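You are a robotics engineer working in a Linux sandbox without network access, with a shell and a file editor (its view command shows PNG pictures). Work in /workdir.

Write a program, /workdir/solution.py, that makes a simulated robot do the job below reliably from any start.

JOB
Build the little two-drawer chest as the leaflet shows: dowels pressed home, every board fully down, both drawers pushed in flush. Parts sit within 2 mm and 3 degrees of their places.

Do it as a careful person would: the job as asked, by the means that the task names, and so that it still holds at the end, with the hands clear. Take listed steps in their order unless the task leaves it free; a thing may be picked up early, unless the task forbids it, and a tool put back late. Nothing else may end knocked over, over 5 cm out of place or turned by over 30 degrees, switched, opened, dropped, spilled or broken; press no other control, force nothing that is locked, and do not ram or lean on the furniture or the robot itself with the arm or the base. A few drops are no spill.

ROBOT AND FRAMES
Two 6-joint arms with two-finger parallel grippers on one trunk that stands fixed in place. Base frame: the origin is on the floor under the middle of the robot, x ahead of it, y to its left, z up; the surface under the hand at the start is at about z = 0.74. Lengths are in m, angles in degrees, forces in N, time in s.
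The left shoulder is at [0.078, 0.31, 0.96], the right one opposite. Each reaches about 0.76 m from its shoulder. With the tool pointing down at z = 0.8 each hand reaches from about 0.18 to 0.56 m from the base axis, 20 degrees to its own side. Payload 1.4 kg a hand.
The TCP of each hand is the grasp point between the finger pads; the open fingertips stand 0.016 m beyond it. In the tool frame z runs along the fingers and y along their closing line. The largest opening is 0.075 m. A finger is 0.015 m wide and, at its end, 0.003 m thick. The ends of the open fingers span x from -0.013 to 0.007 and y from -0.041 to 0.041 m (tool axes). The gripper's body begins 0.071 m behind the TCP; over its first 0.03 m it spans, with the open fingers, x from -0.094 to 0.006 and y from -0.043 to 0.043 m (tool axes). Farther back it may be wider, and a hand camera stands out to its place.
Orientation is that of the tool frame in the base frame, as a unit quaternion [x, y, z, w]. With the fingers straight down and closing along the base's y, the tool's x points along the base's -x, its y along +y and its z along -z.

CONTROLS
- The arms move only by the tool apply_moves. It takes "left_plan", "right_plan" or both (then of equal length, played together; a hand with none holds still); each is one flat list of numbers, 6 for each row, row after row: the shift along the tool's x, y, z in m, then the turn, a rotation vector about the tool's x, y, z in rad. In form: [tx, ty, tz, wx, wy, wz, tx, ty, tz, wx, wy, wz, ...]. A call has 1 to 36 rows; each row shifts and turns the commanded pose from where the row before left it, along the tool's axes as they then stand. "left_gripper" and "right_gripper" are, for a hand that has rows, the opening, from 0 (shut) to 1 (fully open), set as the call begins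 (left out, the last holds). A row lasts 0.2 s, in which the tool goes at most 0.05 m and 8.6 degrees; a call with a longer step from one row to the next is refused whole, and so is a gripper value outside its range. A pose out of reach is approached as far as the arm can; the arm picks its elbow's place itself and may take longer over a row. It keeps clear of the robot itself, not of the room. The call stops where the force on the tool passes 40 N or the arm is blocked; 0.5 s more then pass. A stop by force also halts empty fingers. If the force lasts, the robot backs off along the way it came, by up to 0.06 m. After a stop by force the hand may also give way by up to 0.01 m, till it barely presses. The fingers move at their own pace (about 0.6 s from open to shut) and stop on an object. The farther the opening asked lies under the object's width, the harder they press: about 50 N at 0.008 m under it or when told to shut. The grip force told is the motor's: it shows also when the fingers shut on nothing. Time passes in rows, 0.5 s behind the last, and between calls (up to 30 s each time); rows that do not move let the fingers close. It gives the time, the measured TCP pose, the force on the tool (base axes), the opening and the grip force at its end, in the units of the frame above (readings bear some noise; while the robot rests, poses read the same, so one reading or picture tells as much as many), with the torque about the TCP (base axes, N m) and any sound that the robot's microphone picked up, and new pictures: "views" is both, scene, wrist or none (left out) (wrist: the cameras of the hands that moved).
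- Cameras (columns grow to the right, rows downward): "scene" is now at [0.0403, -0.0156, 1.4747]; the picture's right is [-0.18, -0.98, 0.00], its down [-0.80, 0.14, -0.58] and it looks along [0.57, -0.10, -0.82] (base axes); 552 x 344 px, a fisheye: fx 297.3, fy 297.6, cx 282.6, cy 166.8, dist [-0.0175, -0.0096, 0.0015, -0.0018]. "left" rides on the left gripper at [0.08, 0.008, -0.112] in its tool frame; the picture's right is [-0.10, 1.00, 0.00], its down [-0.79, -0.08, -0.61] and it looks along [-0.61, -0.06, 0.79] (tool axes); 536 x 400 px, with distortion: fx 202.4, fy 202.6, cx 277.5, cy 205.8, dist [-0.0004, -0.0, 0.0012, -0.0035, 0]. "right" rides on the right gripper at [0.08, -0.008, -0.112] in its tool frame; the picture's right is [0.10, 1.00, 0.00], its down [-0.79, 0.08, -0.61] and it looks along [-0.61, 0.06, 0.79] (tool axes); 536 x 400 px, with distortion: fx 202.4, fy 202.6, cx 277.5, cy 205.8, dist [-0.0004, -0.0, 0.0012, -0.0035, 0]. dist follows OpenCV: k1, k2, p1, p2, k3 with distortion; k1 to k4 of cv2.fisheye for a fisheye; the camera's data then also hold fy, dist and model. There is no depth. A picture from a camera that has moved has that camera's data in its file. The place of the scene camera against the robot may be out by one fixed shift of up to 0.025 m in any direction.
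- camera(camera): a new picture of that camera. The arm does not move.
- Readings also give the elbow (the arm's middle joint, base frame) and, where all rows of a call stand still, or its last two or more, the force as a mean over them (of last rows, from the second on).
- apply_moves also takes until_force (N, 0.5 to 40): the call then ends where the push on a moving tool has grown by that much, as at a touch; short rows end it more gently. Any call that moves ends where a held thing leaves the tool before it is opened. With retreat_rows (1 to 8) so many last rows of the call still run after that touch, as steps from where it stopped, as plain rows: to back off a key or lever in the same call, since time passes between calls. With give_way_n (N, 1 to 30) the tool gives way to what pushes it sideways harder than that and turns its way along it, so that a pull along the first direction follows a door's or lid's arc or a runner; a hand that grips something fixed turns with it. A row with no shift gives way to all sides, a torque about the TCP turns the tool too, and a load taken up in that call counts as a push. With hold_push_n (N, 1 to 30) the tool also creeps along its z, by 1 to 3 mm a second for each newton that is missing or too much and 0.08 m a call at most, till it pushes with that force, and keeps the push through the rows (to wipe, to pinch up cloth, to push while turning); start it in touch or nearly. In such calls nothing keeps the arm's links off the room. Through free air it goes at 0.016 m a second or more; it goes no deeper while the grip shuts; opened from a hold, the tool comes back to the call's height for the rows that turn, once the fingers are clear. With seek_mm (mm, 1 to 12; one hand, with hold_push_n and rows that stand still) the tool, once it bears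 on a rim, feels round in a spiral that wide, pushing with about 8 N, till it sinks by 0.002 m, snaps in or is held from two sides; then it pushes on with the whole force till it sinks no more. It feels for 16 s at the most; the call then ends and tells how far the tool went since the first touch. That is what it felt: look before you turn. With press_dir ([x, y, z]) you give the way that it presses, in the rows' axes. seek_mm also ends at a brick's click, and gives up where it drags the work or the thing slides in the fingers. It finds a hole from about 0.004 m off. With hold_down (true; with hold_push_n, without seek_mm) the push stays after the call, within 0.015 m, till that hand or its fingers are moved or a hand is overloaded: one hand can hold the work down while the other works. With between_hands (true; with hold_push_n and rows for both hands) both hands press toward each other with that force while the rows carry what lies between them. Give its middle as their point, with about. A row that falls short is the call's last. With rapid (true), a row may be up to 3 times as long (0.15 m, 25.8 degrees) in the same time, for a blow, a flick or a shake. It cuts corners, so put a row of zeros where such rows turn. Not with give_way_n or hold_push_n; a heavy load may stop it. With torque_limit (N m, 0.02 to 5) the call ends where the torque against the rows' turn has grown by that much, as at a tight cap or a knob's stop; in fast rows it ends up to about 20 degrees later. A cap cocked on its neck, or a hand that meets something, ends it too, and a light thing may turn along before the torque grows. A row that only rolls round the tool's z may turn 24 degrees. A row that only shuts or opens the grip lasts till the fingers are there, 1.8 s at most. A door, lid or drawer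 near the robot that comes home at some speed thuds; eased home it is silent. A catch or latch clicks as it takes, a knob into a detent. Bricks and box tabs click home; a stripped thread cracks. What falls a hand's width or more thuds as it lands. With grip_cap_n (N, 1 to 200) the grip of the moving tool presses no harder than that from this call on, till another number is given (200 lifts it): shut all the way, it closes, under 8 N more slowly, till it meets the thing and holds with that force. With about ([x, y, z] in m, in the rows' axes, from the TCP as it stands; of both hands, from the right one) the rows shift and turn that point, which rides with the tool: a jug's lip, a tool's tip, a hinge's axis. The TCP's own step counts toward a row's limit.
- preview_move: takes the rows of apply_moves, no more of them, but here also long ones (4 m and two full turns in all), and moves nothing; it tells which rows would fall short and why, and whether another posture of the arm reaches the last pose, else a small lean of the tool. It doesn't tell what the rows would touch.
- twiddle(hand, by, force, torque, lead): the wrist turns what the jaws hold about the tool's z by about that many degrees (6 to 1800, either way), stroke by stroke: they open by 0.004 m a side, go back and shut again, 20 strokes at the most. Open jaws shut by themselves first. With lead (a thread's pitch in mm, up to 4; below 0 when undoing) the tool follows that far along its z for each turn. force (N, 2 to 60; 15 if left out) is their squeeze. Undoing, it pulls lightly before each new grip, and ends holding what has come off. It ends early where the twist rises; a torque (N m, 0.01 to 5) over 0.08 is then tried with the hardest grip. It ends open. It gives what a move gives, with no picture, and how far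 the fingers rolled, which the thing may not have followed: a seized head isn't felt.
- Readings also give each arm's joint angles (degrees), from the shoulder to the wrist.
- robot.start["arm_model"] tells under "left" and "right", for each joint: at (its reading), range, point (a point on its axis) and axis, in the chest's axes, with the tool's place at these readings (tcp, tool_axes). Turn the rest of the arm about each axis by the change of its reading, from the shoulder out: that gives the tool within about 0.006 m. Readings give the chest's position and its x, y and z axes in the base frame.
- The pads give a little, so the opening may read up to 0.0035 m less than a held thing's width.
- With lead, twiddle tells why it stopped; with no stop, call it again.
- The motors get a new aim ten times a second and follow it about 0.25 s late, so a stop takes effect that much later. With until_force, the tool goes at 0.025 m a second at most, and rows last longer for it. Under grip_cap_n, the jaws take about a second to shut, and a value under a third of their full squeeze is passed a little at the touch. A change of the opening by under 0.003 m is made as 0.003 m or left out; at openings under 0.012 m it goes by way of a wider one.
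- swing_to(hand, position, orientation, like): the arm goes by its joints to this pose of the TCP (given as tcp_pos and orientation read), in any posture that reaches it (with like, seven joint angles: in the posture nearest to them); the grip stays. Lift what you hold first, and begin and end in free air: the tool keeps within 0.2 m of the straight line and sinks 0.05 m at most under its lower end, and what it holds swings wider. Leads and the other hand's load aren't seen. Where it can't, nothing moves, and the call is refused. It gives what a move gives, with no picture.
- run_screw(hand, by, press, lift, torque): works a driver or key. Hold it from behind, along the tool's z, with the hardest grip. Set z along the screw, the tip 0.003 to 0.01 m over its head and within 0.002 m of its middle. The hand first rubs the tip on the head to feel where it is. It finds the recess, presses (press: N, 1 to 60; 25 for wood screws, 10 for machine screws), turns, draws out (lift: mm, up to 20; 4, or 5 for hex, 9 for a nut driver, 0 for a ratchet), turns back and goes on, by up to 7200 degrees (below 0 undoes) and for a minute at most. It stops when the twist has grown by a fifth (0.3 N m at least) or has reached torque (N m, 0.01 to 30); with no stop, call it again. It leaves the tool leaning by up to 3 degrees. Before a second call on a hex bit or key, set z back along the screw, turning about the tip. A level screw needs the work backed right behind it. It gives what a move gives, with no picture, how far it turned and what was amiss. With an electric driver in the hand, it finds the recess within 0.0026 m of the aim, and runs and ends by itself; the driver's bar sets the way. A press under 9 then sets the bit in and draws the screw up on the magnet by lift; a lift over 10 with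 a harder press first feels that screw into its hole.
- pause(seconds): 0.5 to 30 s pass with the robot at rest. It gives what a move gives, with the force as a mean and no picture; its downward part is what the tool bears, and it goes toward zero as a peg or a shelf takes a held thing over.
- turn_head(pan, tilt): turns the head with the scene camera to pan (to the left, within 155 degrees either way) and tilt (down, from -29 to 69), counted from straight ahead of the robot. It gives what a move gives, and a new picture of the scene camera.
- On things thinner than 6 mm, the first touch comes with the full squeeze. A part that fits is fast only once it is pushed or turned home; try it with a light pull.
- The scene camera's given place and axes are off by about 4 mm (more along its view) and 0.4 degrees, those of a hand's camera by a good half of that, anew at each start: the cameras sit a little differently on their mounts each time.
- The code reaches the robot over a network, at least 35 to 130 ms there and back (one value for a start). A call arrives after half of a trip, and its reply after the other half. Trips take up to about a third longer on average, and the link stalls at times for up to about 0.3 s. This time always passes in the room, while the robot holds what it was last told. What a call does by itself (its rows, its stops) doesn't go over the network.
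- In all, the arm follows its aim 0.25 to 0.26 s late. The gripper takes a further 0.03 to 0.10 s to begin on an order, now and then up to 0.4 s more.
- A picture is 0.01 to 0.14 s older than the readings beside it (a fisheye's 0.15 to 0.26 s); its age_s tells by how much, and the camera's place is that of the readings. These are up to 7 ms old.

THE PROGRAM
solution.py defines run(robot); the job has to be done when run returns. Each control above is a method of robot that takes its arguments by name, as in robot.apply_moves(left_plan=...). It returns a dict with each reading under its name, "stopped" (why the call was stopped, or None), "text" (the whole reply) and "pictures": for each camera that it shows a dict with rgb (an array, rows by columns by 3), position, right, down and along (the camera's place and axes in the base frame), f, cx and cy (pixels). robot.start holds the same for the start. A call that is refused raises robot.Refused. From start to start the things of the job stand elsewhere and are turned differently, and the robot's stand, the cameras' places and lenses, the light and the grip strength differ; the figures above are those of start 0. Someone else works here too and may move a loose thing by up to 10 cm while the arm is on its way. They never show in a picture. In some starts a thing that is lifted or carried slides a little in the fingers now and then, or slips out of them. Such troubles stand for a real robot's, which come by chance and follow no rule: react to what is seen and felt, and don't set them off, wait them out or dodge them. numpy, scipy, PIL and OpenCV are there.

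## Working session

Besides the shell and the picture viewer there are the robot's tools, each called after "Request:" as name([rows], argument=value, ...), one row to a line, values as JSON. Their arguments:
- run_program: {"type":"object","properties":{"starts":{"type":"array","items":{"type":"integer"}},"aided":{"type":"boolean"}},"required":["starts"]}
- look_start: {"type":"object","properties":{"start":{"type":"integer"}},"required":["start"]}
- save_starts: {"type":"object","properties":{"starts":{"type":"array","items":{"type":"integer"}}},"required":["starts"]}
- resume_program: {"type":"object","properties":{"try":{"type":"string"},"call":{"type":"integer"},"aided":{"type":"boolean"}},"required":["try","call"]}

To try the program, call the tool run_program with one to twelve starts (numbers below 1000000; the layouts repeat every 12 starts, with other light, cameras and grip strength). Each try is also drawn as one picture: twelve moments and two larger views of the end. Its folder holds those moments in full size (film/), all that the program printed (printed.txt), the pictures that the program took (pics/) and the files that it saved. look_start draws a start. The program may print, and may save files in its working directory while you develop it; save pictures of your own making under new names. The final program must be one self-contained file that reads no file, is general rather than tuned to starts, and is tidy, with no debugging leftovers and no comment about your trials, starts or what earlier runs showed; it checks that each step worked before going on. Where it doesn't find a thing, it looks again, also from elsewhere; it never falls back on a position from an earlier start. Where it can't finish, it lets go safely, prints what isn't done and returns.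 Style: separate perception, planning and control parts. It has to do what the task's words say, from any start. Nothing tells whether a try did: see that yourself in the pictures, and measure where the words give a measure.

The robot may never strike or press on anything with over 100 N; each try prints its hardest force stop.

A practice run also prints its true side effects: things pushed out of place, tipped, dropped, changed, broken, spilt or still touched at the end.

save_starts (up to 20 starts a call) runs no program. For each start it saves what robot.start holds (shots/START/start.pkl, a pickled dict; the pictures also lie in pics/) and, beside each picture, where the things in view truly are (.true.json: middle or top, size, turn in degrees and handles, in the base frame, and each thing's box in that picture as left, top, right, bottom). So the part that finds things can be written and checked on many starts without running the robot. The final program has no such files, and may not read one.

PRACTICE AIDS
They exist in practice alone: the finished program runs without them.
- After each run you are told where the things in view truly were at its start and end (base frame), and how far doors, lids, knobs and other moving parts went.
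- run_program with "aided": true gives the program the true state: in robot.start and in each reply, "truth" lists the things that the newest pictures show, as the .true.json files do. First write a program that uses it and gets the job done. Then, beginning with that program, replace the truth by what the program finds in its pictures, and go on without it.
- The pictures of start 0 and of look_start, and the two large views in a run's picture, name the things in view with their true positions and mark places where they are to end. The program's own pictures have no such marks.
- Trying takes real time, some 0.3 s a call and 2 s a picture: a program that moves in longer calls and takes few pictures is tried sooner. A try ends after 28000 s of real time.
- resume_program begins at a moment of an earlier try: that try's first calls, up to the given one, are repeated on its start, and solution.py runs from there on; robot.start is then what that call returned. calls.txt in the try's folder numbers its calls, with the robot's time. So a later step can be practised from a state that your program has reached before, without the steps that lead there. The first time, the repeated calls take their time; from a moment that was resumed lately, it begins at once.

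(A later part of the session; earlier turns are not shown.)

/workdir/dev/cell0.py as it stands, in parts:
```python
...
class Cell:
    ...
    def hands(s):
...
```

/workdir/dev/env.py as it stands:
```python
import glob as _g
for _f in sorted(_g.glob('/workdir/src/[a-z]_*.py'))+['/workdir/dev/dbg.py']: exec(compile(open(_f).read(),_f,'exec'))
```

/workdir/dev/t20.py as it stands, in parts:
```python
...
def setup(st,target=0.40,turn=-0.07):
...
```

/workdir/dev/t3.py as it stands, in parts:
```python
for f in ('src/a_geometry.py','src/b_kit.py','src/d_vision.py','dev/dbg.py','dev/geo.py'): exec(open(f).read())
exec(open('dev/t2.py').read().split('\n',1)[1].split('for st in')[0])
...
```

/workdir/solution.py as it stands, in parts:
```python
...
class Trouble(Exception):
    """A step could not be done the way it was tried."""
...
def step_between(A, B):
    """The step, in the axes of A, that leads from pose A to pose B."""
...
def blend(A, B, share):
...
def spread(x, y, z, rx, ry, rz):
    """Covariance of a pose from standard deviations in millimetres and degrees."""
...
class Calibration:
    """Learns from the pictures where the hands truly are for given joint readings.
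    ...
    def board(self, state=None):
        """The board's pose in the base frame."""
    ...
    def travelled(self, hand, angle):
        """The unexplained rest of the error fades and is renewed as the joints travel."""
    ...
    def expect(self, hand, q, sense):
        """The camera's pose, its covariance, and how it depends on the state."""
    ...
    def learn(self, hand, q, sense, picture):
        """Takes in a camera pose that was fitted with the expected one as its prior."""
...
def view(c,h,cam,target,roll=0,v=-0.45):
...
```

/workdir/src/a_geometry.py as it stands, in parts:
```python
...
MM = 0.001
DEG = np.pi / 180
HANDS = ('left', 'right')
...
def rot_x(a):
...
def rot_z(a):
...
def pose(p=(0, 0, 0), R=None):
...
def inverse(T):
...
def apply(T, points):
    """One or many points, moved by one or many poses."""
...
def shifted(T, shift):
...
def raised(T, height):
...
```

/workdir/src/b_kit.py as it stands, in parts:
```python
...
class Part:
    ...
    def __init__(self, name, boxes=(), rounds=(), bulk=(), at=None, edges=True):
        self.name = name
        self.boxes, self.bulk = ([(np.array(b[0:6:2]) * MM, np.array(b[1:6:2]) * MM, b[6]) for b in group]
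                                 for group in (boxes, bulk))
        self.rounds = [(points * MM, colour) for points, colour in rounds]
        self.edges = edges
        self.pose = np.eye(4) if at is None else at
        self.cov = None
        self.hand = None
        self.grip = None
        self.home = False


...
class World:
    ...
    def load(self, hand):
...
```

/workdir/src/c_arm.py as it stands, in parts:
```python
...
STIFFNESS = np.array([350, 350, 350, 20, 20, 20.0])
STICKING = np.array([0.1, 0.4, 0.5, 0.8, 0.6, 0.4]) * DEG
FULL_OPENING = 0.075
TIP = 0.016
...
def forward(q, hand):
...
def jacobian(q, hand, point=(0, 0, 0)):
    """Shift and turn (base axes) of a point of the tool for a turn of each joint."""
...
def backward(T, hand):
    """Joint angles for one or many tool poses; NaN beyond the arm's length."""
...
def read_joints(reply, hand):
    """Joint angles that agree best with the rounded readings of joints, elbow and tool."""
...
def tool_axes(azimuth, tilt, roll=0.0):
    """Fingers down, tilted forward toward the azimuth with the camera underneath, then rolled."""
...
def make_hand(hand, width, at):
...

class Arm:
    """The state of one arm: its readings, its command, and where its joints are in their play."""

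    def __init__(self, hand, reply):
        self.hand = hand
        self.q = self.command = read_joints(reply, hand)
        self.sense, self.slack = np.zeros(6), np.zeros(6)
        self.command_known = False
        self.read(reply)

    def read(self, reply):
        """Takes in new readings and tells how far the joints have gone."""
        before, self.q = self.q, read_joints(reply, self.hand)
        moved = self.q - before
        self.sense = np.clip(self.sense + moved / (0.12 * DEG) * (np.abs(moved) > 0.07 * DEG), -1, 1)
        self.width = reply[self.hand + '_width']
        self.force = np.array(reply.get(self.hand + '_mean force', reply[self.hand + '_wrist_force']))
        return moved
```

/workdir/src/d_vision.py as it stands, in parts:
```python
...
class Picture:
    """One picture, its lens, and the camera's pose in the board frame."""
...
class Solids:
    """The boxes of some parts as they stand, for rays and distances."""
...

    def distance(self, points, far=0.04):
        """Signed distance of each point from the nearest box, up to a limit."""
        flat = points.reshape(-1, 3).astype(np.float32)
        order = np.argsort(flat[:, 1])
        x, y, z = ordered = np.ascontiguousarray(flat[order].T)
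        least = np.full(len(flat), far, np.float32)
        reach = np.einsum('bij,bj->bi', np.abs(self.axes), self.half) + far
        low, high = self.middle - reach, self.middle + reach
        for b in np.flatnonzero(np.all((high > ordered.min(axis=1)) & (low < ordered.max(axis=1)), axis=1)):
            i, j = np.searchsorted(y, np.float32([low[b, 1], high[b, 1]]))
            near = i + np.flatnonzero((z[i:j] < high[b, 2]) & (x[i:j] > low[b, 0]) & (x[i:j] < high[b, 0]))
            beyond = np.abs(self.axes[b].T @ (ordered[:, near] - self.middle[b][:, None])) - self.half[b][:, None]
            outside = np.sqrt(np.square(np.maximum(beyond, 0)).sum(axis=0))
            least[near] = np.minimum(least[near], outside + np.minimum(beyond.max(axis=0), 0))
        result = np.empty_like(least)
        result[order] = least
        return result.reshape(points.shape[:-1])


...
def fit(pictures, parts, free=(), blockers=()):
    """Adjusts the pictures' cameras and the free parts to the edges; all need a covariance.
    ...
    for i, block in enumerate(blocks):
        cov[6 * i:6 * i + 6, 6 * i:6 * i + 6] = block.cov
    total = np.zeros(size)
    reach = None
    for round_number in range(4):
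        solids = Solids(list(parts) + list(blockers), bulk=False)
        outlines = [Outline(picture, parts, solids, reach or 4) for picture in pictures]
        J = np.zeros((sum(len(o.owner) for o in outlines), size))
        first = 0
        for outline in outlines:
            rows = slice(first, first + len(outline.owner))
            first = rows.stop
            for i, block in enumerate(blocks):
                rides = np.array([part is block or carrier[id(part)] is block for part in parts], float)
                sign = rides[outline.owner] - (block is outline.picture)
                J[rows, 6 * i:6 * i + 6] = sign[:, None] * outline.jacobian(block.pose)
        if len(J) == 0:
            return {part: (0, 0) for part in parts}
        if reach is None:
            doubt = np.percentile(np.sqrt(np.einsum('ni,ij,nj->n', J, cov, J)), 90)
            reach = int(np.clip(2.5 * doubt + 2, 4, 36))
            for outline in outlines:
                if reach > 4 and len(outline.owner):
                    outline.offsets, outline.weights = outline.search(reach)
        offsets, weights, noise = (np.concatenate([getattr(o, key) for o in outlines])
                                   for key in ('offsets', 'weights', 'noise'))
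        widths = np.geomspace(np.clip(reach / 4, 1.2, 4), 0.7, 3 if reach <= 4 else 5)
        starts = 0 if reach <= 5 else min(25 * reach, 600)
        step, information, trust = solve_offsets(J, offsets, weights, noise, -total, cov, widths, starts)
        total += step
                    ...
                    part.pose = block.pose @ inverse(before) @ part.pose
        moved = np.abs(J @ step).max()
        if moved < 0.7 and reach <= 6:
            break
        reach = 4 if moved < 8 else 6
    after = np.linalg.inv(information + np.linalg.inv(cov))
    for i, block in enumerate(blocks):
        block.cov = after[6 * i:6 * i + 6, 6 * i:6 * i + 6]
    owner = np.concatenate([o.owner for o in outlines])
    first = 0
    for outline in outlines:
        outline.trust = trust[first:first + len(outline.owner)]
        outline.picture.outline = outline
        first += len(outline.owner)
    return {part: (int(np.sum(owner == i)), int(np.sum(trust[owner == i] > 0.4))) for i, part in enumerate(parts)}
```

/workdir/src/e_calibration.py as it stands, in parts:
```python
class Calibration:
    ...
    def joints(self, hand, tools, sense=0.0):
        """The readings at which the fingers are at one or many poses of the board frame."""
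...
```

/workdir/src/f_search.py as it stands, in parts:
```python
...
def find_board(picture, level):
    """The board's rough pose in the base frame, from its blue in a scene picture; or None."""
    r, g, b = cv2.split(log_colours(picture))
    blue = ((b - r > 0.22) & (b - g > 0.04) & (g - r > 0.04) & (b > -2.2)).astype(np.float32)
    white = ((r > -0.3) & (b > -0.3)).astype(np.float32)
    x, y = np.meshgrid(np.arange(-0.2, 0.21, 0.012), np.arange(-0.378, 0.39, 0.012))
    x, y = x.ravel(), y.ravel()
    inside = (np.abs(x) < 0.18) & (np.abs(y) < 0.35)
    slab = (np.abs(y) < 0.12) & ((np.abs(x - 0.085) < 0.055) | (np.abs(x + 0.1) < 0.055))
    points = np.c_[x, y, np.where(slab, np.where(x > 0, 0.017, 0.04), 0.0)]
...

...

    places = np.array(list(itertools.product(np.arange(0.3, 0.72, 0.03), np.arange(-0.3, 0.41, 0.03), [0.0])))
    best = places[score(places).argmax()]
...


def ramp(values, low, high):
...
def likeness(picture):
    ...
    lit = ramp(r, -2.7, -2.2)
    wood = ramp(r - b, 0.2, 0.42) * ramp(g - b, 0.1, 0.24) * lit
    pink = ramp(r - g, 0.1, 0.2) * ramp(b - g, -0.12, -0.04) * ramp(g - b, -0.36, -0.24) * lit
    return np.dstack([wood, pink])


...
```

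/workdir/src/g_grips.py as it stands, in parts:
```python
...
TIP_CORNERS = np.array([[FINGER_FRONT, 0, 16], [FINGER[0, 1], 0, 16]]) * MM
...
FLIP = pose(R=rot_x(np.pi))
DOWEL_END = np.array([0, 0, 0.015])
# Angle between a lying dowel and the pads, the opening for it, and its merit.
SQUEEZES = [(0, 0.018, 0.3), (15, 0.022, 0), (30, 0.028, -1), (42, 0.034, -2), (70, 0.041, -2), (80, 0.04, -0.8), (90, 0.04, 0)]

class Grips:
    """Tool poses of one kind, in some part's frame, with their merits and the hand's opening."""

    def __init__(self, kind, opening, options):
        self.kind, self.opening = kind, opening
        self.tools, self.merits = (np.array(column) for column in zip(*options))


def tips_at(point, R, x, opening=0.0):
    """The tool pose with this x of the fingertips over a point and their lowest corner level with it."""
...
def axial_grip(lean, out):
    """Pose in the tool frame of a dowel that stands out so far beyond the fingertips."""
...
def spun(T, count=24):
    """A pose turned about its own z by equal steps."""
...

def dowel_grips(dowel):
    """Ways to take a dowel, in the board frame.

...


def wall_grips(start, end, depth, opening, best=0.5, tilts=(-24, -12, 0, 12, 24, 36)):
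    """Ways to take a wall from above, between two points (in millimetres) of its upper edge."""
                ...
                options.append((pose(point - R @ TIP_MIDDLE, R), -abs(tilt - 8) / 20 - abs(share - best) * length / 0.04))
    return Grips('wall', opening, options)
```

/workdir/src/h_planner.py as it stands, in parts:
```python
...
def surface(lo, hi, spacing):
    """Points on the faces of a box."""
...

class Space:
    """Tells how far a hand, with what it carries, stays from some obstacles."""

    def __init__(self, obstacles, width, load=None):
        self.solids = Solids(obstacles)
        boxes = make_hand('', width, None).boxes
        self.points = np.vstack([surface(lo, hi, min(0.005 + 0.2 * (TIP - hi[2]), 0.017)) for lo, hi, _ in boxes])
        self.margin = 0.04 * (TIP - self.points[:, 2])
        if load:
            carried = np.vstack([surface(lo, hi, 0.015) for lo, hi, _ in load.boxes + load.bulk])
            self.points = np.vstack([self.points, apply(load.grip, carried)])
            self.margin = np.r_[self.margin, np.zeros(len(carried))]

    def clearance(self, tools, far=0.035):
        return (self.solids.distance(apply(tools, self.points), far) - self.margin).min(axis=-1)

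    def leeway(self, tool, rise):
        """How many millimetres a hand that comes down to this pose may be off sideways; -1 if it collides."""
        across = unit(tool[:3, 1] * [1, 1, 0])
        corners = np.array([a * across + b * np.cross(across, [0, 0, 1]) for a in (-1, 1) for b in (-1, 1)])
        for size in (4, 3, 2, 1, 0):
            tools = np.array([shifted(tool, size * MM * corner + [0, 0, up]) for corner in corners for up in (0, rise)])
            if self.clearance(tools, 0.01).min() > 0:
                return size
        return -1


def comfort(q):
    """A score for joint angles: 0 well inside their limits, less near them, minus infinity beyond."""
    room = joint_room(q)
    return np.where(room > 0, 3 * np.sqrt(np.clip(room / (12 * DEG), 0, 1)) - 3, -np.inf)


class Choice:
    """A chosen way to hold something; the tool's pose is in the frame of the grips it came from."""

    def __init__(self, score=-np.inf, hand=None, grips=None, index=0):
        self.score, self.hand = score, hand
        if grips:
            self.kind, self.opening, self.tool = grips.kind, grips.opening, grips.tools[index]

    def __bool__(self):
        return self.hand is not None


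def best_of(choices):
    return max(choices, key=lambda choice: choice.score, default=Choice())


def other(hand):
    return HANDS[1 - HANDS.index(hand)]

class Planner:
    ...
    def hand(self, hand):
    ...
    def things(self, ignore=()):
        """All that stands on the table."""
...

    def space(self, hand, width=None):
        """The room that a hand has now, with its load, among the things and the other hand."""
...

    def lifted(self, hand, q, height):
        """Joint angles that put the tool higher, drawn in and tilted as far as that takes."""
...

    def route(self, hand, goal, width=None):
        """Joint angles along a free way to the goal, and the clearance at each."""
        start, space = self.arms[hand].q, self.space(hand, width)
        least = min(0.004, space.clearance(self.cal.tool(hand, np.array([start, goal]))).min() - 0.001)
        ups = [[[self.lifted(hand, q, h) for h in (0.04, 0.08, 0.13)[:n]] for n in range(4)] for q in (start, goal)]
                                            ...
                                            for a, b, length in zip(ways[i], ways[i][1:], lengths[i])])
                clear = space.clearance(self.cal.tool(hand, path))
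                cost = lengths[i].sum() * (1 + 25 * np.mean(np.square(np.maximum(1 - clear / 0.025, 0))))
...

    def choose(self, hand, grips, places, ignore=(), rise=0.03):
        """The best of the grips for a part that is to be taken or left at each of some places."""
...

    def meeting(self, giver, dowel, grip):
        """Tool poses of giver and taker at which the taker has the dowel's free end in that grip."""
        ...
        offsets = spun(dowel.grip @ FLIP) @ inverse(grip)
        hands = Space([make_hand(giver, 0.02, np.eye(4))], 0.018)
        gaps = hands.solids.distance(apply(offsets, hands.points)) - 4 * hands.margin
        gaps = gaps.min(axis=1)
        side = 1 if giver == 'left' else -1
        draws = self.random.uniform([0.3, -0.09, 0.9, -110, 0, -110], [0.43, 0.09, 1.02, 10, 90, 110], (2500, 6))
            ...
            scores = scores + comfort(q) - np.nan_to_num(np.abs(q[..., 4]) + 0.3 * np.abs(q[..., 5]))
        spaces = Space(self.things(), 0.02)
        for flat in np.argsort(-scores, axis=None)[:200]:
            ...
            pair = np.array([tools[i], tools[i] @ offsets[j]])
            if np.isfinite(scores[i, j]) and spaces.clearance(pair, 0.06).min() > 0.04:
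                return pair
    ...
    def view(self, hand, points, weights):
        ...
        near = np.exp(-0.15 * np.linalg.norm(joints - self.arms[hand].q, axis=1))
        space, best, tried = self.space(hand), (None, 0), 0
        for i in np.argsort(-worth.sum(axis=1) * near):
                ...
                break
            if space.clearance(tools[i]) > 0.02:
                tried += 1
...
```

```bash
cd /workdir; python3 - <<'E'
s=open('src/g_grips.py').read()
old=s[s.index("def dowel_grips"):s.index("def wall_grips")]
new='''def free_end_grips(dowel):
    """Ways to take a dowel that leave one of its ends free, in the board frame."""
    middle, axis = dowel.pose[:3, 3], dowel.pose[:3, 2]
    if abs(axis[2]) > 0.8:
        foot_down = dowel.pose if axis[2] < 0 else dowel.pose @ FLIP
        return Grips(0.02, [(tool, -abs(lean - 12) / 15) for lean in (0, 12, 24, 36)
                            for tool in spun(foot_down) @ inverse(axial_grip(lean * DEG, 0.0145))])
    turns = [(way, tilt, tool_axes(np.arctan2(way[1], way[0]), tilt * DEG)) for way in (axis, -axis) for tilt in (0, 10, 20)]
    return Grips(0.018, [(tips_at(middle + 0.005 * way - [0, 0, PAD_DEPTH], R, TIP_CORNERS[0, 0]), -abs(tilt - 5) / 30)
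                         for way, tilt, R in turns])


def squeeze_grip(dowel, settings):
    """Any closing of the fingers on a lying dowel: its tool pose, opening, tolerance and merit.

    The settings are the azimuth, tilt and lean of the hand, the dowel's offsets along and across
    the pads, and the spare opening.
    """
    azimuth, tilt, lean, along, across, spare = settings
    R = rot_z(azimuth) @ rot_x(lean) @ tool_axes(0, tilt)
    axis = np.abs(dowel.pose[:3, 2] @ rot_z(azimuth))
    skew = np.arctan2(axis[1], axis[0])
    opening = 0.008 * axis[0] + 0.029 * axis[1] + spare
    middle, half = (np.interp(tilt / DEG, PAD_CHORD[:, 0], PAD_CHORD[:, i]) * MM for i in (1, 2))
    point = dowel.pose[:3, 3] + rot_z(azimuth) @ [along, across, -PAD_DEPTH]
    tolerance = min(spare / 2 - abs(across) + 0.001, half - abs(along) + 0.001 + 0.008 * axis[0] ** 2)
    shallow = abs(np.sin(lean)) * (opening / 2 + 0.003 + 0.015 * axis[1])
    merit = -np.interp(skew / DEG, [0, 25, 50, 70, 90], [0, 0.4, 2, 1.5, 0.2]) - abs(tilt) - (shallow / 0.0014) ** 2
    return tips_at(point, R, middle, opening), opening, tolerance, merit - abs(along) / 0.012


'''
s=s.replace(old,new)
s=s[:s.index("# Angle between")]+'''PAD_DEPTH = 0.0033
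# For each tilt of the hand, the middle and the half length of the pad's stretch that meets a lying dowel.
PAD_CHORD = np.array([(-28, -12.5, 6), (-10, -5.5, 10.3), (0, -5, 10), (10, -3.6, 9.2), (20, 1, 5.1), (30, 3, 3.8), (45, 5, 3.3)])
'''+s[s.index("\n\nclass Grips"):]
s=s.replace('''    """Tool poses of one kind, in some part's frame, with their merits and the hand's opening."""

    def __init__(self, kind, opening, options):
        self.kind, self.opening = kind, opening
''','''    """Tool poses in some part's frame, with their merits and the hand's opening."""

    def __init__(self, opening, options):
        self.opening = opening
''').replace("Grips('wall', opening","Grips(opening")
open('src/g_grips.py','w').write(s)

s=open('src/d_vision.py').read()
s=s.replace('''    def distance(self, points, far=0.04):
        """Signed distance of each point from the nearest box, up to a limit."""''','''    def distance(self, points, far=0.04, steep=1.0):
        """Signed distance of each point from the nearest box, up to a limit; heights count steep times."""''')
s=s.replace('''            outside = np.sqrt(np.square(np.maximum(beyond, 0)).sum(axis=0))
            least[near]''','''            beyond[np.abs(self.axes[b, 2]).argmax()] *= steep
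            outside = np.sqrt(np.square(np.maximum(beyond, 0)).sum(axis=0))
            least[near]''')
open('src/d_vision.py','w').write(s)

s=open('src/h_planner.py').read()
old=s[s.index("class Space:"):s.index("def comfort")]
new='''class Space:
    """Tells how far a hand, with what it carries, stays from some obstacles."""

    BOXES = make_hand('', 0, None).boxes
    HAND = np.vstack([surface(lo, hi, min(0.005 + 0.2 * (TIP - hi[2]), 0.017)) for lo, hi, _ in BOXES])
    OPENS = np.vstack([np.tile([0, np.sign(lo[1] + hi[1]) / 2, 0], (len(surface(lo, hi, min(0.005 + 0.2 * (TIP - hi[2]), 0.017))), 1))
                       for lo, hi, _ in BOXES])

    def __init__(self, obstacles, load=None):
        self.solids = Solids(obstacles)
        self.points, self.opens = self.HAND, self.OPENS
        self.margin = 0.03 * (TIP - self.HAND[:, 2])
        if load:
            carried = apply(load.grip, np.vstack([surface(lo, hi, 0.015) for lo, hi, _ in load.boxes + load.bulk]))
            self.points, self.opens = np.vstack([self.points, carried]), np.vstack([self.opens, 0 * carried])
            self.margin = np.r_[self.margin, np.zeros(len(carried))]

    def cloud(self, tools, opening):
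        return apply(tools, self.points + np.asarray(opening)[..., None, None] * self.opens)

    def clearance(self, tools, opening, far=0.035):
        return (self.solids.distance(self.cloud(tools, opening), far) - self.margin).min(axis=-1)

    def leeway(self, tools, opening):
        """How far off sideways a hand may be when it comes down to these poses."""
        lower = np.zeros(self.margin.shape + (3,))
        lower[:, 2] = self.margin
        return np.min([(self.solids.distance(self.cloud(raised(tools, up), opening) - lower, 0.01, 8) - self.margin / 2).min(axis=-1)
                       for up in (0, 0.025)], axis=0)


def safety(leeway):
    """A score for the room to be off: 0 if ample, less if tight, falling fast once there is none."""
    return np.interp(leeway / MM, [-100, -2, 0, 1, 2, 3, 4], [-300, -16, -8, -4.5, -2, -0.6, 0])


'''
s=s.replace(old,new)
old=s[s.index("class Choice:"):s.index("def other(")]
new='''class Choice:
    """A chosen way to hold something; the tool's pose is in the frame of the grips it came from."""

    def __init__(self, score=-np.inf, hand=None, tool=None, opening=0.0):
        self.score, self.hand, self.tool, self.opening = score, hand, tool, opening

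    def __bool__(self):
        return bool(self.score > -14)


def best_of(choices):
    return max(choices, key=lambda choice: choice.score, default=Choice())


'''
s=s.replace(old,new)
old=s[s.index("    def space(self"):s.index("    def lifted")]
new='''    def space(self, hand):
        """The room that a hand has now, with its load, among the things and the other hand."""
        beside = [part for part in (self.hand(other(hand)), self.world.load(other(hand))) if part]
        return Space(self.things() + beside, self.world.load(hand))

    def ease(self, hand, tools, rise=0.03):
        """The comfort of the joints at some tool poses and above them."""
        return np.minimum(comfort(self.cal.joints(hand, tools)), comfort(self.cal.joints(hand, raised(tools, rise))) + 1)

'''
s=s.replace(old,new)
s=s.replace("def route(self, hand, goal, width=None):","def route(self, hand, goal, opening):").replace("self.space(hand, width)","self.space(hand)")
s=s.replace("np.array([start, goal]))).min()","np.array([start, goal])), opening).min()").replace("space.clearance(self.cal.tool(hand, path))","space.clearance(self.cal.tool(hand, path), opening)")
old=s[s.index("    def choose"):s.index("    def meeting")]
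new='''    def choose(self, hand, grips, places, ignore=()):
        """The best of the grips for a part that is to be taken or left at each of some places."""
        tools = np.array(places)[:, None] @ grips.tools
        scores = grips.merits + self.ease(hand, tools).sum(axis=0)
        space, best = Space(self.things(ignore)), Choice()
        order = np.argsort(-scores)
        for batch in np.array_split(order, len(order) // 12 + 1):
            if scores[batch[0]] > max(best.score, -14):
                rated = scores[batch] + safety(space.leeway(tools[:, batch], grips.opening).min(axis=0))
                best = best_of([best, Choice(rated.max(), hand, grips.tools[batch[rated.argmax()]], grips.opening)])
        return best

    def search(self, hand, make, low, high, ignore):
        """The best of a family of grips, by a random search that narrows round the good ones."""
        space = Space(self.things(ignore))
        settings, kept = self.random.uniform(low, high, (500, len(low))), []
        for width in (0.1, 0.06, 0.04, 0.02, 0):
            tools, openings, tolerances, merits = (np.array(column) for column in zip(*map(make, settings)))
            scores = merits + self.ease(hand, tools)
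            hopeful = np.argsort(-scores - safety(tolerances))[:70 if kept else 160]
            hopeful = hopeful[np.isfinite(scores[hopeful])]
            if len(hopeful):
                leeways = np.minimum(space.leeway(tools[hopeful], openings[hopeful]), tolerances[hopeful])
                kept += zip(scores[hopeful] + safety(leeways), hopeful, settings[hopeful], tools[hopeful], openings[hopeful])
            kept = sorted(kept, key=lambda entry: -entry[0])[:round(4 + 80 * width)]
            if not kept:
                return Choice()
            parents = np.array([entry[2] for entry in kept])[self.random.integers(len(kept), size=100)]
            reach = width * np.r_[2, np.subtract(high, low)[1:]]
            settings = np.clip(parents + self.random.normal(size=parents.shape) * reach, low, high)
        return Choice(kept[0][0], hand, *kept[0][3:])

    def squeeze(self, hand, dowel):
        """The best way for a hand to take a lying dowel at all."""
        return self.search(hand, lambda settings: squeeze_grip(dowel, settings),
                           [-3.5, -28 * DEG, -10 * DEG, -0.008, -0.003, 0.004], [3.5, 50 * DEG, 10 * DEG, 0.008, 0.003, 0.011], [dowel])

'''
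s=s.replace(old,new)
s=s.replace('''        hands = Space([make_hand(giver, 0.02, np.eye(4))], 0.018)
        gaps = hands.solids.distance(apply(offsets, hands.points)) - 4 * hands.margin
        gaps = gaps.min(axis=1)
''','''        hands = Space([make_hand(giver, 0.016, np.eye(4))])
        gaps = (hands.solids.distance(hands.cloud(offsets, 0.018)) - 5 * hands.margin).min(axis=1)
''').replace("spaces = Space(self.things(), 0.02)","space = Space(self.things())").replace("spaces.clearance(pair, 0.06)","space.clearance(pair, 0.02, 0.06)")
s=s.replace("space.clearance(tools[i]) > 0.02","space.clearance(tools[i], self.arms[hand].width) > 0.02")
open('src/h_planner.py','w').write(s)
E
cat > dev/t21.py <<'E'
exec(open('dev/t20.py').read())
for st in map(int,sys.argv[2:]):
    w,cal,pl=setup(st); t0=time.time(); out=[]
    if int(sys.argv[1]):
        w.top.pose=shifted(w.top.pose,[-0.02,0.03,0])
        for d in w.drawers: d.pose=shifted(d.pose,[0,max(-0.03,min(0,-0.325-apply(d.pose,[.055,0,0])[1])),0])
    while w.dowels:
        cs=[]
        for d in w.dowels:
            c=best_of(pl.choose(h,free_end_grips(d),[np.eye(4)],[d]) for h in HANDS); c.k='E'
            if c.score<-2: c=best_of(pl.squeeze(h,d) for h in HANDS); c.k='S'
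            cs.append(c)
            if c.score>-3: break
        i=int(np.argmax([c.score for c in cs])); c=cs[i]; d=w.dowels.pop(i); p=(d.pose[:3,3]*1e3).round().astype(int).tolist()
        if c.score<-2.5: out.append(f"{p[:2]} {c.hand[0]} {c.opening*1e3:.0f} {c.score:.1f} t{np.arcsin(-c.tool[2,0])/DEG:.0f} l{c.tool[2,1]/DEG:.0f} s{np.arcsin(abs(c.tool[:3,1]@d.pose[:3,2]))/DEG:.0f} L{Space(pl.things([d])).leeway(c.tool,c.opening)*1e3:.1f}" if c.hand else f'{p} NONE')
        else: out.append(c.k)
    print(st,' | '.join(out),round(time.time()-t0,1))
E
for m in 0 1; do python3 dev/t21.py $m 0 1 2 3 4 5 > /tmp/o1 & python3 dev/t21.py $m 6 7 8 9 10 11 > /tmp/o2; wait; cat /tmp/o1 /tmp/o2; done
```

```text
0 E | S | S | [-1, -151] r 34 -4.9 t27 l1 s63 L1.8 | [-25, -158] l 38 -9.6 t8 l3 s87 L0.3 | [356, -84, -5] NONE 2.2
1 [-115, -207] r 38 -2.5 t-6 l-2 s74 L4.1 | S | S | [-55, -207] r 31 -3.1 t8 l-2 s38 L2.6 | [-123, -153] l 38 -5.6 t5 l2 s71 L1.5 | [306, -43, -5] NONE 3.4
2 E | S | [-63, -202] r 38 -3.1 t8 l0 s70 L2.8 | [80, -147] l 32 -3.6 t35 l-1 s52 L3.0 | [311, -139, -5] NONE 1.7
3 S | E | S | S | S | [-119, -154] r 35 -5.2 t48 l-1 s84 L1.5 2.1
4 S | S | E | S | [315, -109] l 28 -5.5 t48 l4 s35 L5.4 | [-28, -155] l 39 -7.2 t6 l-0 s83 L0.6 2.1
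5 E | S | S | S | S | S 1.1
6 S | S | S | E | [39, -150] r 35 -3.8 t21 l-0 s52 L2.7 | [-78, -152] r 37 -5.4 t43 l-1 s66 L1.8 2.9
7 S | S | S | [-53, -158] l 40 -9.6 t7 l-0 s87 L-0.1 | [-74, -199] r 35 -16.8 t48 l1 s75 L-1.6 | [-95, -210] r 36 -8.8 t5 l1 s67 L0.3 3.4
8 [-82, -207] r 36 -2.7 t8 l-0 s85 L2.1 | E | S | S | [85, -151] r 14 -8.0 t30 l-4 s2 L0.4 | [116, -154] r 38 -2.7 t21 l0 s74 L2.9 2.7
9 S | S | S | S | [85, -156] r 41 -2.9 t20 l-1 s80 L2.6 | [-58, -148] l 35 -10.2 t-1 l0 s51 L0.0 3.3
10 E | E | S | E | S | [-84, -151] r 40 -5.8 t45 l-1 s69 L1.5 1.9
11 S | S | E | [6, -154] r 37 -3.0 t24 l-1 s72 L2.8 | [-100, -155] r 38 -9.1 t32 l-1 s85 L0.1 | [346, -16, -5] NONE 2.2
0 S | E | S | [-1, -151] r 37 -3.0 t20 l-1 s72 L2.7 | [-25, -158] r 36 -3.3 t16 l-0 s86 L2.0 | [356, -84, -5] NONE 2.1
1 S | E | S | S | E | [306, -43, -5] NONE 1.0
2 E | [-63, -202] r 41 -2.7 t8 l1 s68 L3.4 | S | [80, -147] r 35 -4.4 t28 l1 s52 L2.4 | [311, -139] l 35 -25.0 t49 l-0 s82 L-3.6 1.2
3 E | E | E | S | E | S 0.7
4 S | E | S | E | E | [315, -109] l 34 -10.9 t50 l-4 s38 L1.2 0.8
5 E | S | S | E | S | E 0.7
6 [-78, -152] r 39 -2.5 t22 l0 s69 L3.8 | S | E | S | E | [39, -150] l 32 -5.6 t35 l3 s51 L2.4 1.6
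7 S | S | S | S | [-74, -199] l 35 -2.7 t16 l1 s76 L2.9 | S 1.5
8 S | E | E | S | [85, -151] r 14 -8.8 t29 l-2 s0 L-0.0 | [116, -154] r 36 -2.7 t21 l-0 s76 L2.8 2.5
9 S | S | [85, -156] r 37 -2.9 t21 l-0 s79 L2.4 | S | E | S 1.1
10 S | E | E | S | E | E 0.4
11 S | S | S | E | [6, -154] r 41 -2.6 t26 l-1 s74 L3.1 | [346, -16, -5] NONE 1.1
```

```bash
cd /workdir; python3 - <<'E'
s=open('src/b_kit.py').read()
s=s.replace('''        self.cov = None
        self.hand = None
        self.grip = None
        self.home = False
''','''        self.cov = spread(0.4, 0.4, 0.2, 0.1, 0.1, 0.2)
        self.hand = None
        self.grip = None
        self.home = False

    def doubt(self, cov, axes=np.eye(3)):
        """Sets how uncertain the pose is, along and about some axes."""
        turn = np.kron(np.eye(2), self.pose[:3, :3].T @ axes)
        self.cov = turn @ cov @ turn.T
''')
open('src/b_kit.py','w').write(s)
s=open('src/d_vision.py').read()
s=s.replace('''            doubt = np.percentile(np.sqrt(np.einsum('ni,ij,nj->n', J, cov, J)), 90)
            reach = int(np.clip(2.5 * doubt + 2, 4, 36))
''','''            doubts = np.sqrt(np.sum(J @ cov * J, axis=1))
            doubt = max(np.percentile(doubts[owner == i], 80) for i in np.unique(owner))
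            reach = int(np.clip(2.5 * doubt + 2, 4, 36))
''').replace('''        if len(J) == 0:
            return {part: (0, 0) for part in parts}
''','''        owner = np.concatenate([o.owner for o in outlines])
        if len(J) == 0:
            trust, information = np.zeros(0), 0
            break
''').replace('''    owner = np.concatenate([o.owner for o in outlines])
    first = 0
    for outline in outlines:
        outline.trust''','''    first = 0
    for outline in outlines:
        outline.trust''')
open('src/d_vision.py','w').write(s)
s=open('src/f_search.py').read()
s=s.replace("np.arange(-0.3, 0.41, 0.03), [0.0])))","np.arange(-0.3, 0.41, 0.03), [-0.15, 0, 0.15])))")
s=s.replace('''    wood = ramp(r - b, 0.2, 0.42) * ramp(g - b, 0.1, 0.24) * lit
    pink = ramp(r - g, 0.1, 0.2) * ramp(b - g, -0.12, -0.04) * ramp(g - b, -0.36, -0.24) * lit
''','''    wood = ramp(r - b, 0.15, 0.36) * ramp(g - b, 0.07, 0.2) * lit
    pink = ramp(r - g, 0.09, 0.18) * ramp((r - g) - 1.6 * (g - b), -0.03, 0.06) * ramp(g - b, -0.36, -0.24) * lit
''')
open('src/f_search.py','w').write(s)
s=open('src/c_arm.py').read()
old=s[s.index("class Arm:"):]
new='''class Arm:
    """One arm: its readings, its command, the side of its gears' play, and the sag of its joints."""

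    def __init__(self, hand, reply):
        self.hand = hand
        self.q = self.command = read_joints(reply, hand)
        self.command_known = True
        self.sense, self.sag = np.zeros(6), np.zeros(6)
        self.read(reply)

    def read(self, reply):
        """Takes in new readings and tells how far the joints have gone."""
        before, self.q = self.q, read_joints(reply, self.hand)
        moved = self.q - before
        self.sense = np.clip(self.sense + moved / (0.12 * DEG) * (np.abs(moved) > 0.07 * DEG), -1, 1)
        lead = self.command - self.q
        self.sag = np.clip(self.sag, lead - 1.3 * STICKING, lead + 1.3 * STICKING)
        self.width = reply[self.hand + '_width']
        self.force = np.array(reply.get(self.hand + '_mean force', reply[self.hand + '_wrist_force']))
        return np.linalg.norm(moved)
'''
s=s.replace(old,new)
open('src/c_arm.py','w').write(s)
E
cat > src/i_control.py <<'E'


# ======================================================================================
# Control: moving the soft arms, gripping, pressing and looking
# ======================================================================================

def paced(hand, path, steps):
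    """Rows that follow a path of joint angles with given row lengths, starting and ending gently."""
    tools = [forward(q, hand) for q in path]
    moves = np.array([step_between(a, b) for a, b in zip(tools, tools[1:])])
    sizes = np.maximum(np.linalg.norm(moves[:, :3], axis=1), np.linalg.norm(moves[:, 3:], axis=1) / 3.2)
    run = np.r_[0, np.cumsum(sizes / steps + 1e-9)]
    for count in itertools.count(1):
        speeds = np.minimum(1, np.minimum(np.arange(1, count + 1) / 2, np.arange(count, 0, -1) / 3))
        if speeds.sum() >= run[-1]:
            break
    marks = np.r_[0, np.cumsum(speeds)] * run[-1] / speeds.sum()
    joints = np.array([np.interp(marks, run, column) for column in path.T]).T
    tools = [forward(q, hand) for q in joints]
    return np.array([step_between(a, b) for a, b in zip(tools, tools[1:])]), joints[1:]


def parked(hand):
    """Joint angles that keep a hand out of the way and out of the scene camera's view."""
    side = 1 if hand == 'left' else -1
    return backward(pose([0.28, side * 0.53, 0.97], tool_axes(side * 20 * DEG, 15 * DEG)), hand)


class Rig:
    """Works the robot, and keeps the world and the calibration in step with it."""

    def __init__(self, robot, world):
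        self.robot, self.world = robot, world
        self.arms = {hand: Arm(hand, robot.start) for hand in HANDS}
        self.cal = Calibration({hand: inverse(forward(arm.q, hand)) @ Picture(robot.start['pictures'][hand]).given
                                for hand, arm in self.arms.items()})
        self.plan = Planner(world, self.cal, self.arms)
        self.tool = self.plan.tool

    def call(self, name, **arguments):
        try:
            reply = getattr(self.robot, name)(**arguments)
        except self.robot.Refused as refusal:
            raise Trouble(f'{name} was refused: {refusal}')
        for hand, arm in self.arms.items():
            if hand + '_tcp_pos' in reply:
                moved = arm.read(reply)
                if moved > 0.15 * DEG:
                    self.cal.travelled(hand, moved)
        self.carry()
        return reply

    def carry(self):
        for part in self.world.parts():
            if part.hand:
                part.pose = self.tool(part.hand) @ part.grip

    def send(self, hand, rows, command, opening=None, **options):
        """One call of rows; raises Trouble if they do not all run."""
        arm = self.arms[hand]
        if opening is not None:
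            options[hand + '_gripper'] = float(np.clip(opening / FULL_OPENING, 0, 1))
        arm.command = command
        reply = self.call('apply_moves', **{hand + '_plan': np.ravel(rows).tolist()}, **options)
        short = [key for key in reply if key.startswith(hand + ' hand')]
        if short or reply['stopped']:
            self.forget_command(hand)
            raise Trouble(reply['stopped'] or short[0])
        return reply

    def forget_command(self, hand):
        arm = self.arms[hand]
        arm.command, arm.command_known, arm.sag = arm.q, False, np.zeros(6)

    def follow(self, hand, path, steps, opening=None):
        rows, joints = paced(hand, np.vstack([self.arms[hand].command, path]), steps)
        for part in np.array_split(np.arange(len(rows)), len(rows) // 36 + 1):
            reply = self.send(hand, np.vstack([rows[part], np.zeros(6)]), joints[part[-1]], opening)
        return reply

    def regain_command(self, hand):
        """Puts the command where the arm is, after a call that has left it unknown."""
        arm = self.arms[hand]
        if not arm.command_known:
            tool, arm.command = forward(arm.q, hand), arm.q
            self.call('swing_to', hand=hand, position=tool[:3, 3].tolist(),
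                      orientation=Rotation.from_matrix(tool[:3, :3]).as_quat().tolist())
            arm.command_known = True

    def move(self, hand, goal, opening=None):
        """Takes a hand to some joint angles, along a free way."""
        arm = self.arms[hand]
        if not np.all(np.isfinite(goal)):
            raise Trouble(f'the {hand} hand does not reach')
        self.regain_command(hand)
        path, clear = self.plan.route(hand, goal, max(arm.width, opening or 0))
        steps = np.clip(1.2 * np.minimum(clear[1:], clear[:-1]), 0.008, 0.03 if self.world.load(hand) else 0.04)
        fade = np.clip(np.linspace(4, -4, len(path)), 0, 1)[:, None]
        last = np.clip((path[-1] - path[max(-4, -len(path))]) / STICKING, -1, 1)
        path = path + fade * (arm.command - arm.q) + fade[::-1] * 0.5 * STICKING * last
        arm.sag = np.zeros(6)
        self.follow(hand, path[1:], steps, opening)

    def travel(self, hand, tool, opening=None):
        self.move(hand, self.cal.joints(hand, tool), opening)

    def park(self, *hands):
        for hand in hands:
            if np.abs(self.arms[hand].q - parked(hand)).max() > 5 * DEG:
                self.move(hand, parked(hand))

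    def glide(self, hand, goal, step=0.01, force=(0, 0, 0), point=TIP_MIDDLE, opening=None):
        """Moves a hand straight to a pose, leading each joint by its friction and by a force to be added."""
        arm = self.arms[hand]
        start = self.tool(hand)
        tools = np.array([blend(start, goal, share) for share in np.linspace(0, 1, 9)])
        path = self.cal.joints(hand, tools, arm.sense)
        way = path[-1] - path[0]
        path += self.cal.joints(hand, goal, np.where(np.abs(way) > 0.15 * DEG, np.sign(way), arm.sense)) - path[-1]
        if not np.all(np.isfinite(path)):
            raise Trouble(f'the {hand} hand does not reach')
        moving = np.abs(way) > np.array([0.03, 0.03, 0.04, 0.06, 0.08, 0.25]) * DEG
        lead = arm.command - arm.q
        taut = (lead - arm.sag) * np.sign(way) > 0.4 * STICKING
        lead = np.where(moving & ~taut, arm.sag + 0.8 * STICKING * np.sign(way), lead)
        extra = jacobian(path[-1], hand, point)[:3].T @ self.cal.board()[:3, :3] @ force / STIFFNESS
        path = path[1:] + lead + np.linspace(0, 1, 9)[1:, None] * extra
        path[-1] = np.where(moving, path[-1], arm.command + extra)
        return self.follow(hand, path, step, opening)

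    def settle(self, hand, goal, point=TIP_MIDDLE, within=0.0008, tries=4):
        """Corrects a hand until a point of it is where the goal puts it."""
        for _ in range(tries):
            error = step_between(self.tool(hand) @ pose(point), goal @ pose(point))
            if np.linalg.norm(error[:3]) < within and np.linalg.norm(error[3:]) < 0.8 * DEG:
                break
            self.glide(hand, goal)

    def rise(self, hand, height, step=0.01):
        """Lifts a hand straight up, or as nearly so as the arm can."""
        arm = self.arms[hand]
        self.glide(hand, self.cal.tool(hand, self.plan.lifted(hand, arm.q, height)), step)

    def press(self, hand, force, way=(0, 0, -1), rows=8, **options):
        """Presses along a direction of the board frame."""
        try:
            return self.send(hand, np.zeros((rows, 6)), self.arms[hand].command, hold_push_n=force,
                             press_dir=(self.tool(hand)[:3, :3].T @ way).tolist(), **options)
        finally:
            self.forget_command(hand)

    def set_fingers(self, hand, opening, **options):
        self.send(hand, np.zeros((1, 6)), self.arms[hand].command, opening, **options)
        return self.arms[hand].width

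    def attach(self, hand, part):
        part.hand, part.grip = hand, inverse(self.tool(hand)) @ part.pose

    def release(self, hand, opening):
        load = self.world.load(hand)
        if load:
            load.hand = None
        self.set_fingers(hand, opening)

    def look(self, *hands):
        """Takes pictures and refines the calibration and the parts; tells the pictures and the parts seen."""
        reply = self.call('apply_moves', views='wrist', **{hand + '_plan': [0.0] * 6 for hand in hands})
        pictures = [Picture(reply['pictures'][hand], hand) for hand in hands]
        for picture in pictures:
            arm = self.arms[picture.hand]
            picture.pose, picture.cov, _ = self.cal.expect(arm.hand, arm.q, arm.sense)
        blockers = [self.world.room] + [self.plan.hand(hand) for hand in HANDS]
        tools = {hand: self.tool(hand) for hand in HANDS}
        parts = self.world.parts()
        seen = refine(pictures, parts, parts[1:], blockers)
        for picture in pictures:
            picture.solids = Solids(parts + blockers)
            tools[picture.hand] = picture.pose @ self.cal.fingers[picture.hand]
            if picture.sound:
                self.cal.learn(picture.hand, self.arms[picture.hand].q, self.arms[picture.hand].sense, picture)
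        for part in seen:
            if part.hand:
                part.grip = inverse(tools[part.hand]) @ part.pose
        self.carry()
        return pictures, seen
E
cat >> src/d_vision.py <<'E'


def refine(pictures, parts, free, blockers):
    """Fits, but keeps only what the edges bear out.  Returns the parts that were found."""
    before = {part: (part.pose, part.cov) for part in free}
    for part in free:
        part.cov = part.cov + spread(0.1, 0.1, 0.1, 0.05, 0.05, 0.05)
    counts = fit(pictures, parts, free, blockers)
    seen = [part for part, (looked, found) in counts.items() if found >= max(6, 0.5 * looked)]
    for picture in pictures:
        picture.sound = np.sum(picture.outline.trust > 0.4) >= max(6, 0.5 * len(picture.outline.trust))
        picture.counts = counts
    for part in free:
        if part not in seen:
            part.pose, part.cov = before[part]
    return seen
E
cat > dev/mk.sh <<'E'
#!/bin/bash
# usage: mk.sh files... : dev build of solution.py
cd /workdir; cat src/[a-z]_*.py dev/dbg.py dev/probe.py "$@" > solution.py; python3 -m py_compile solution.py
E
```

```text
(no output)
```

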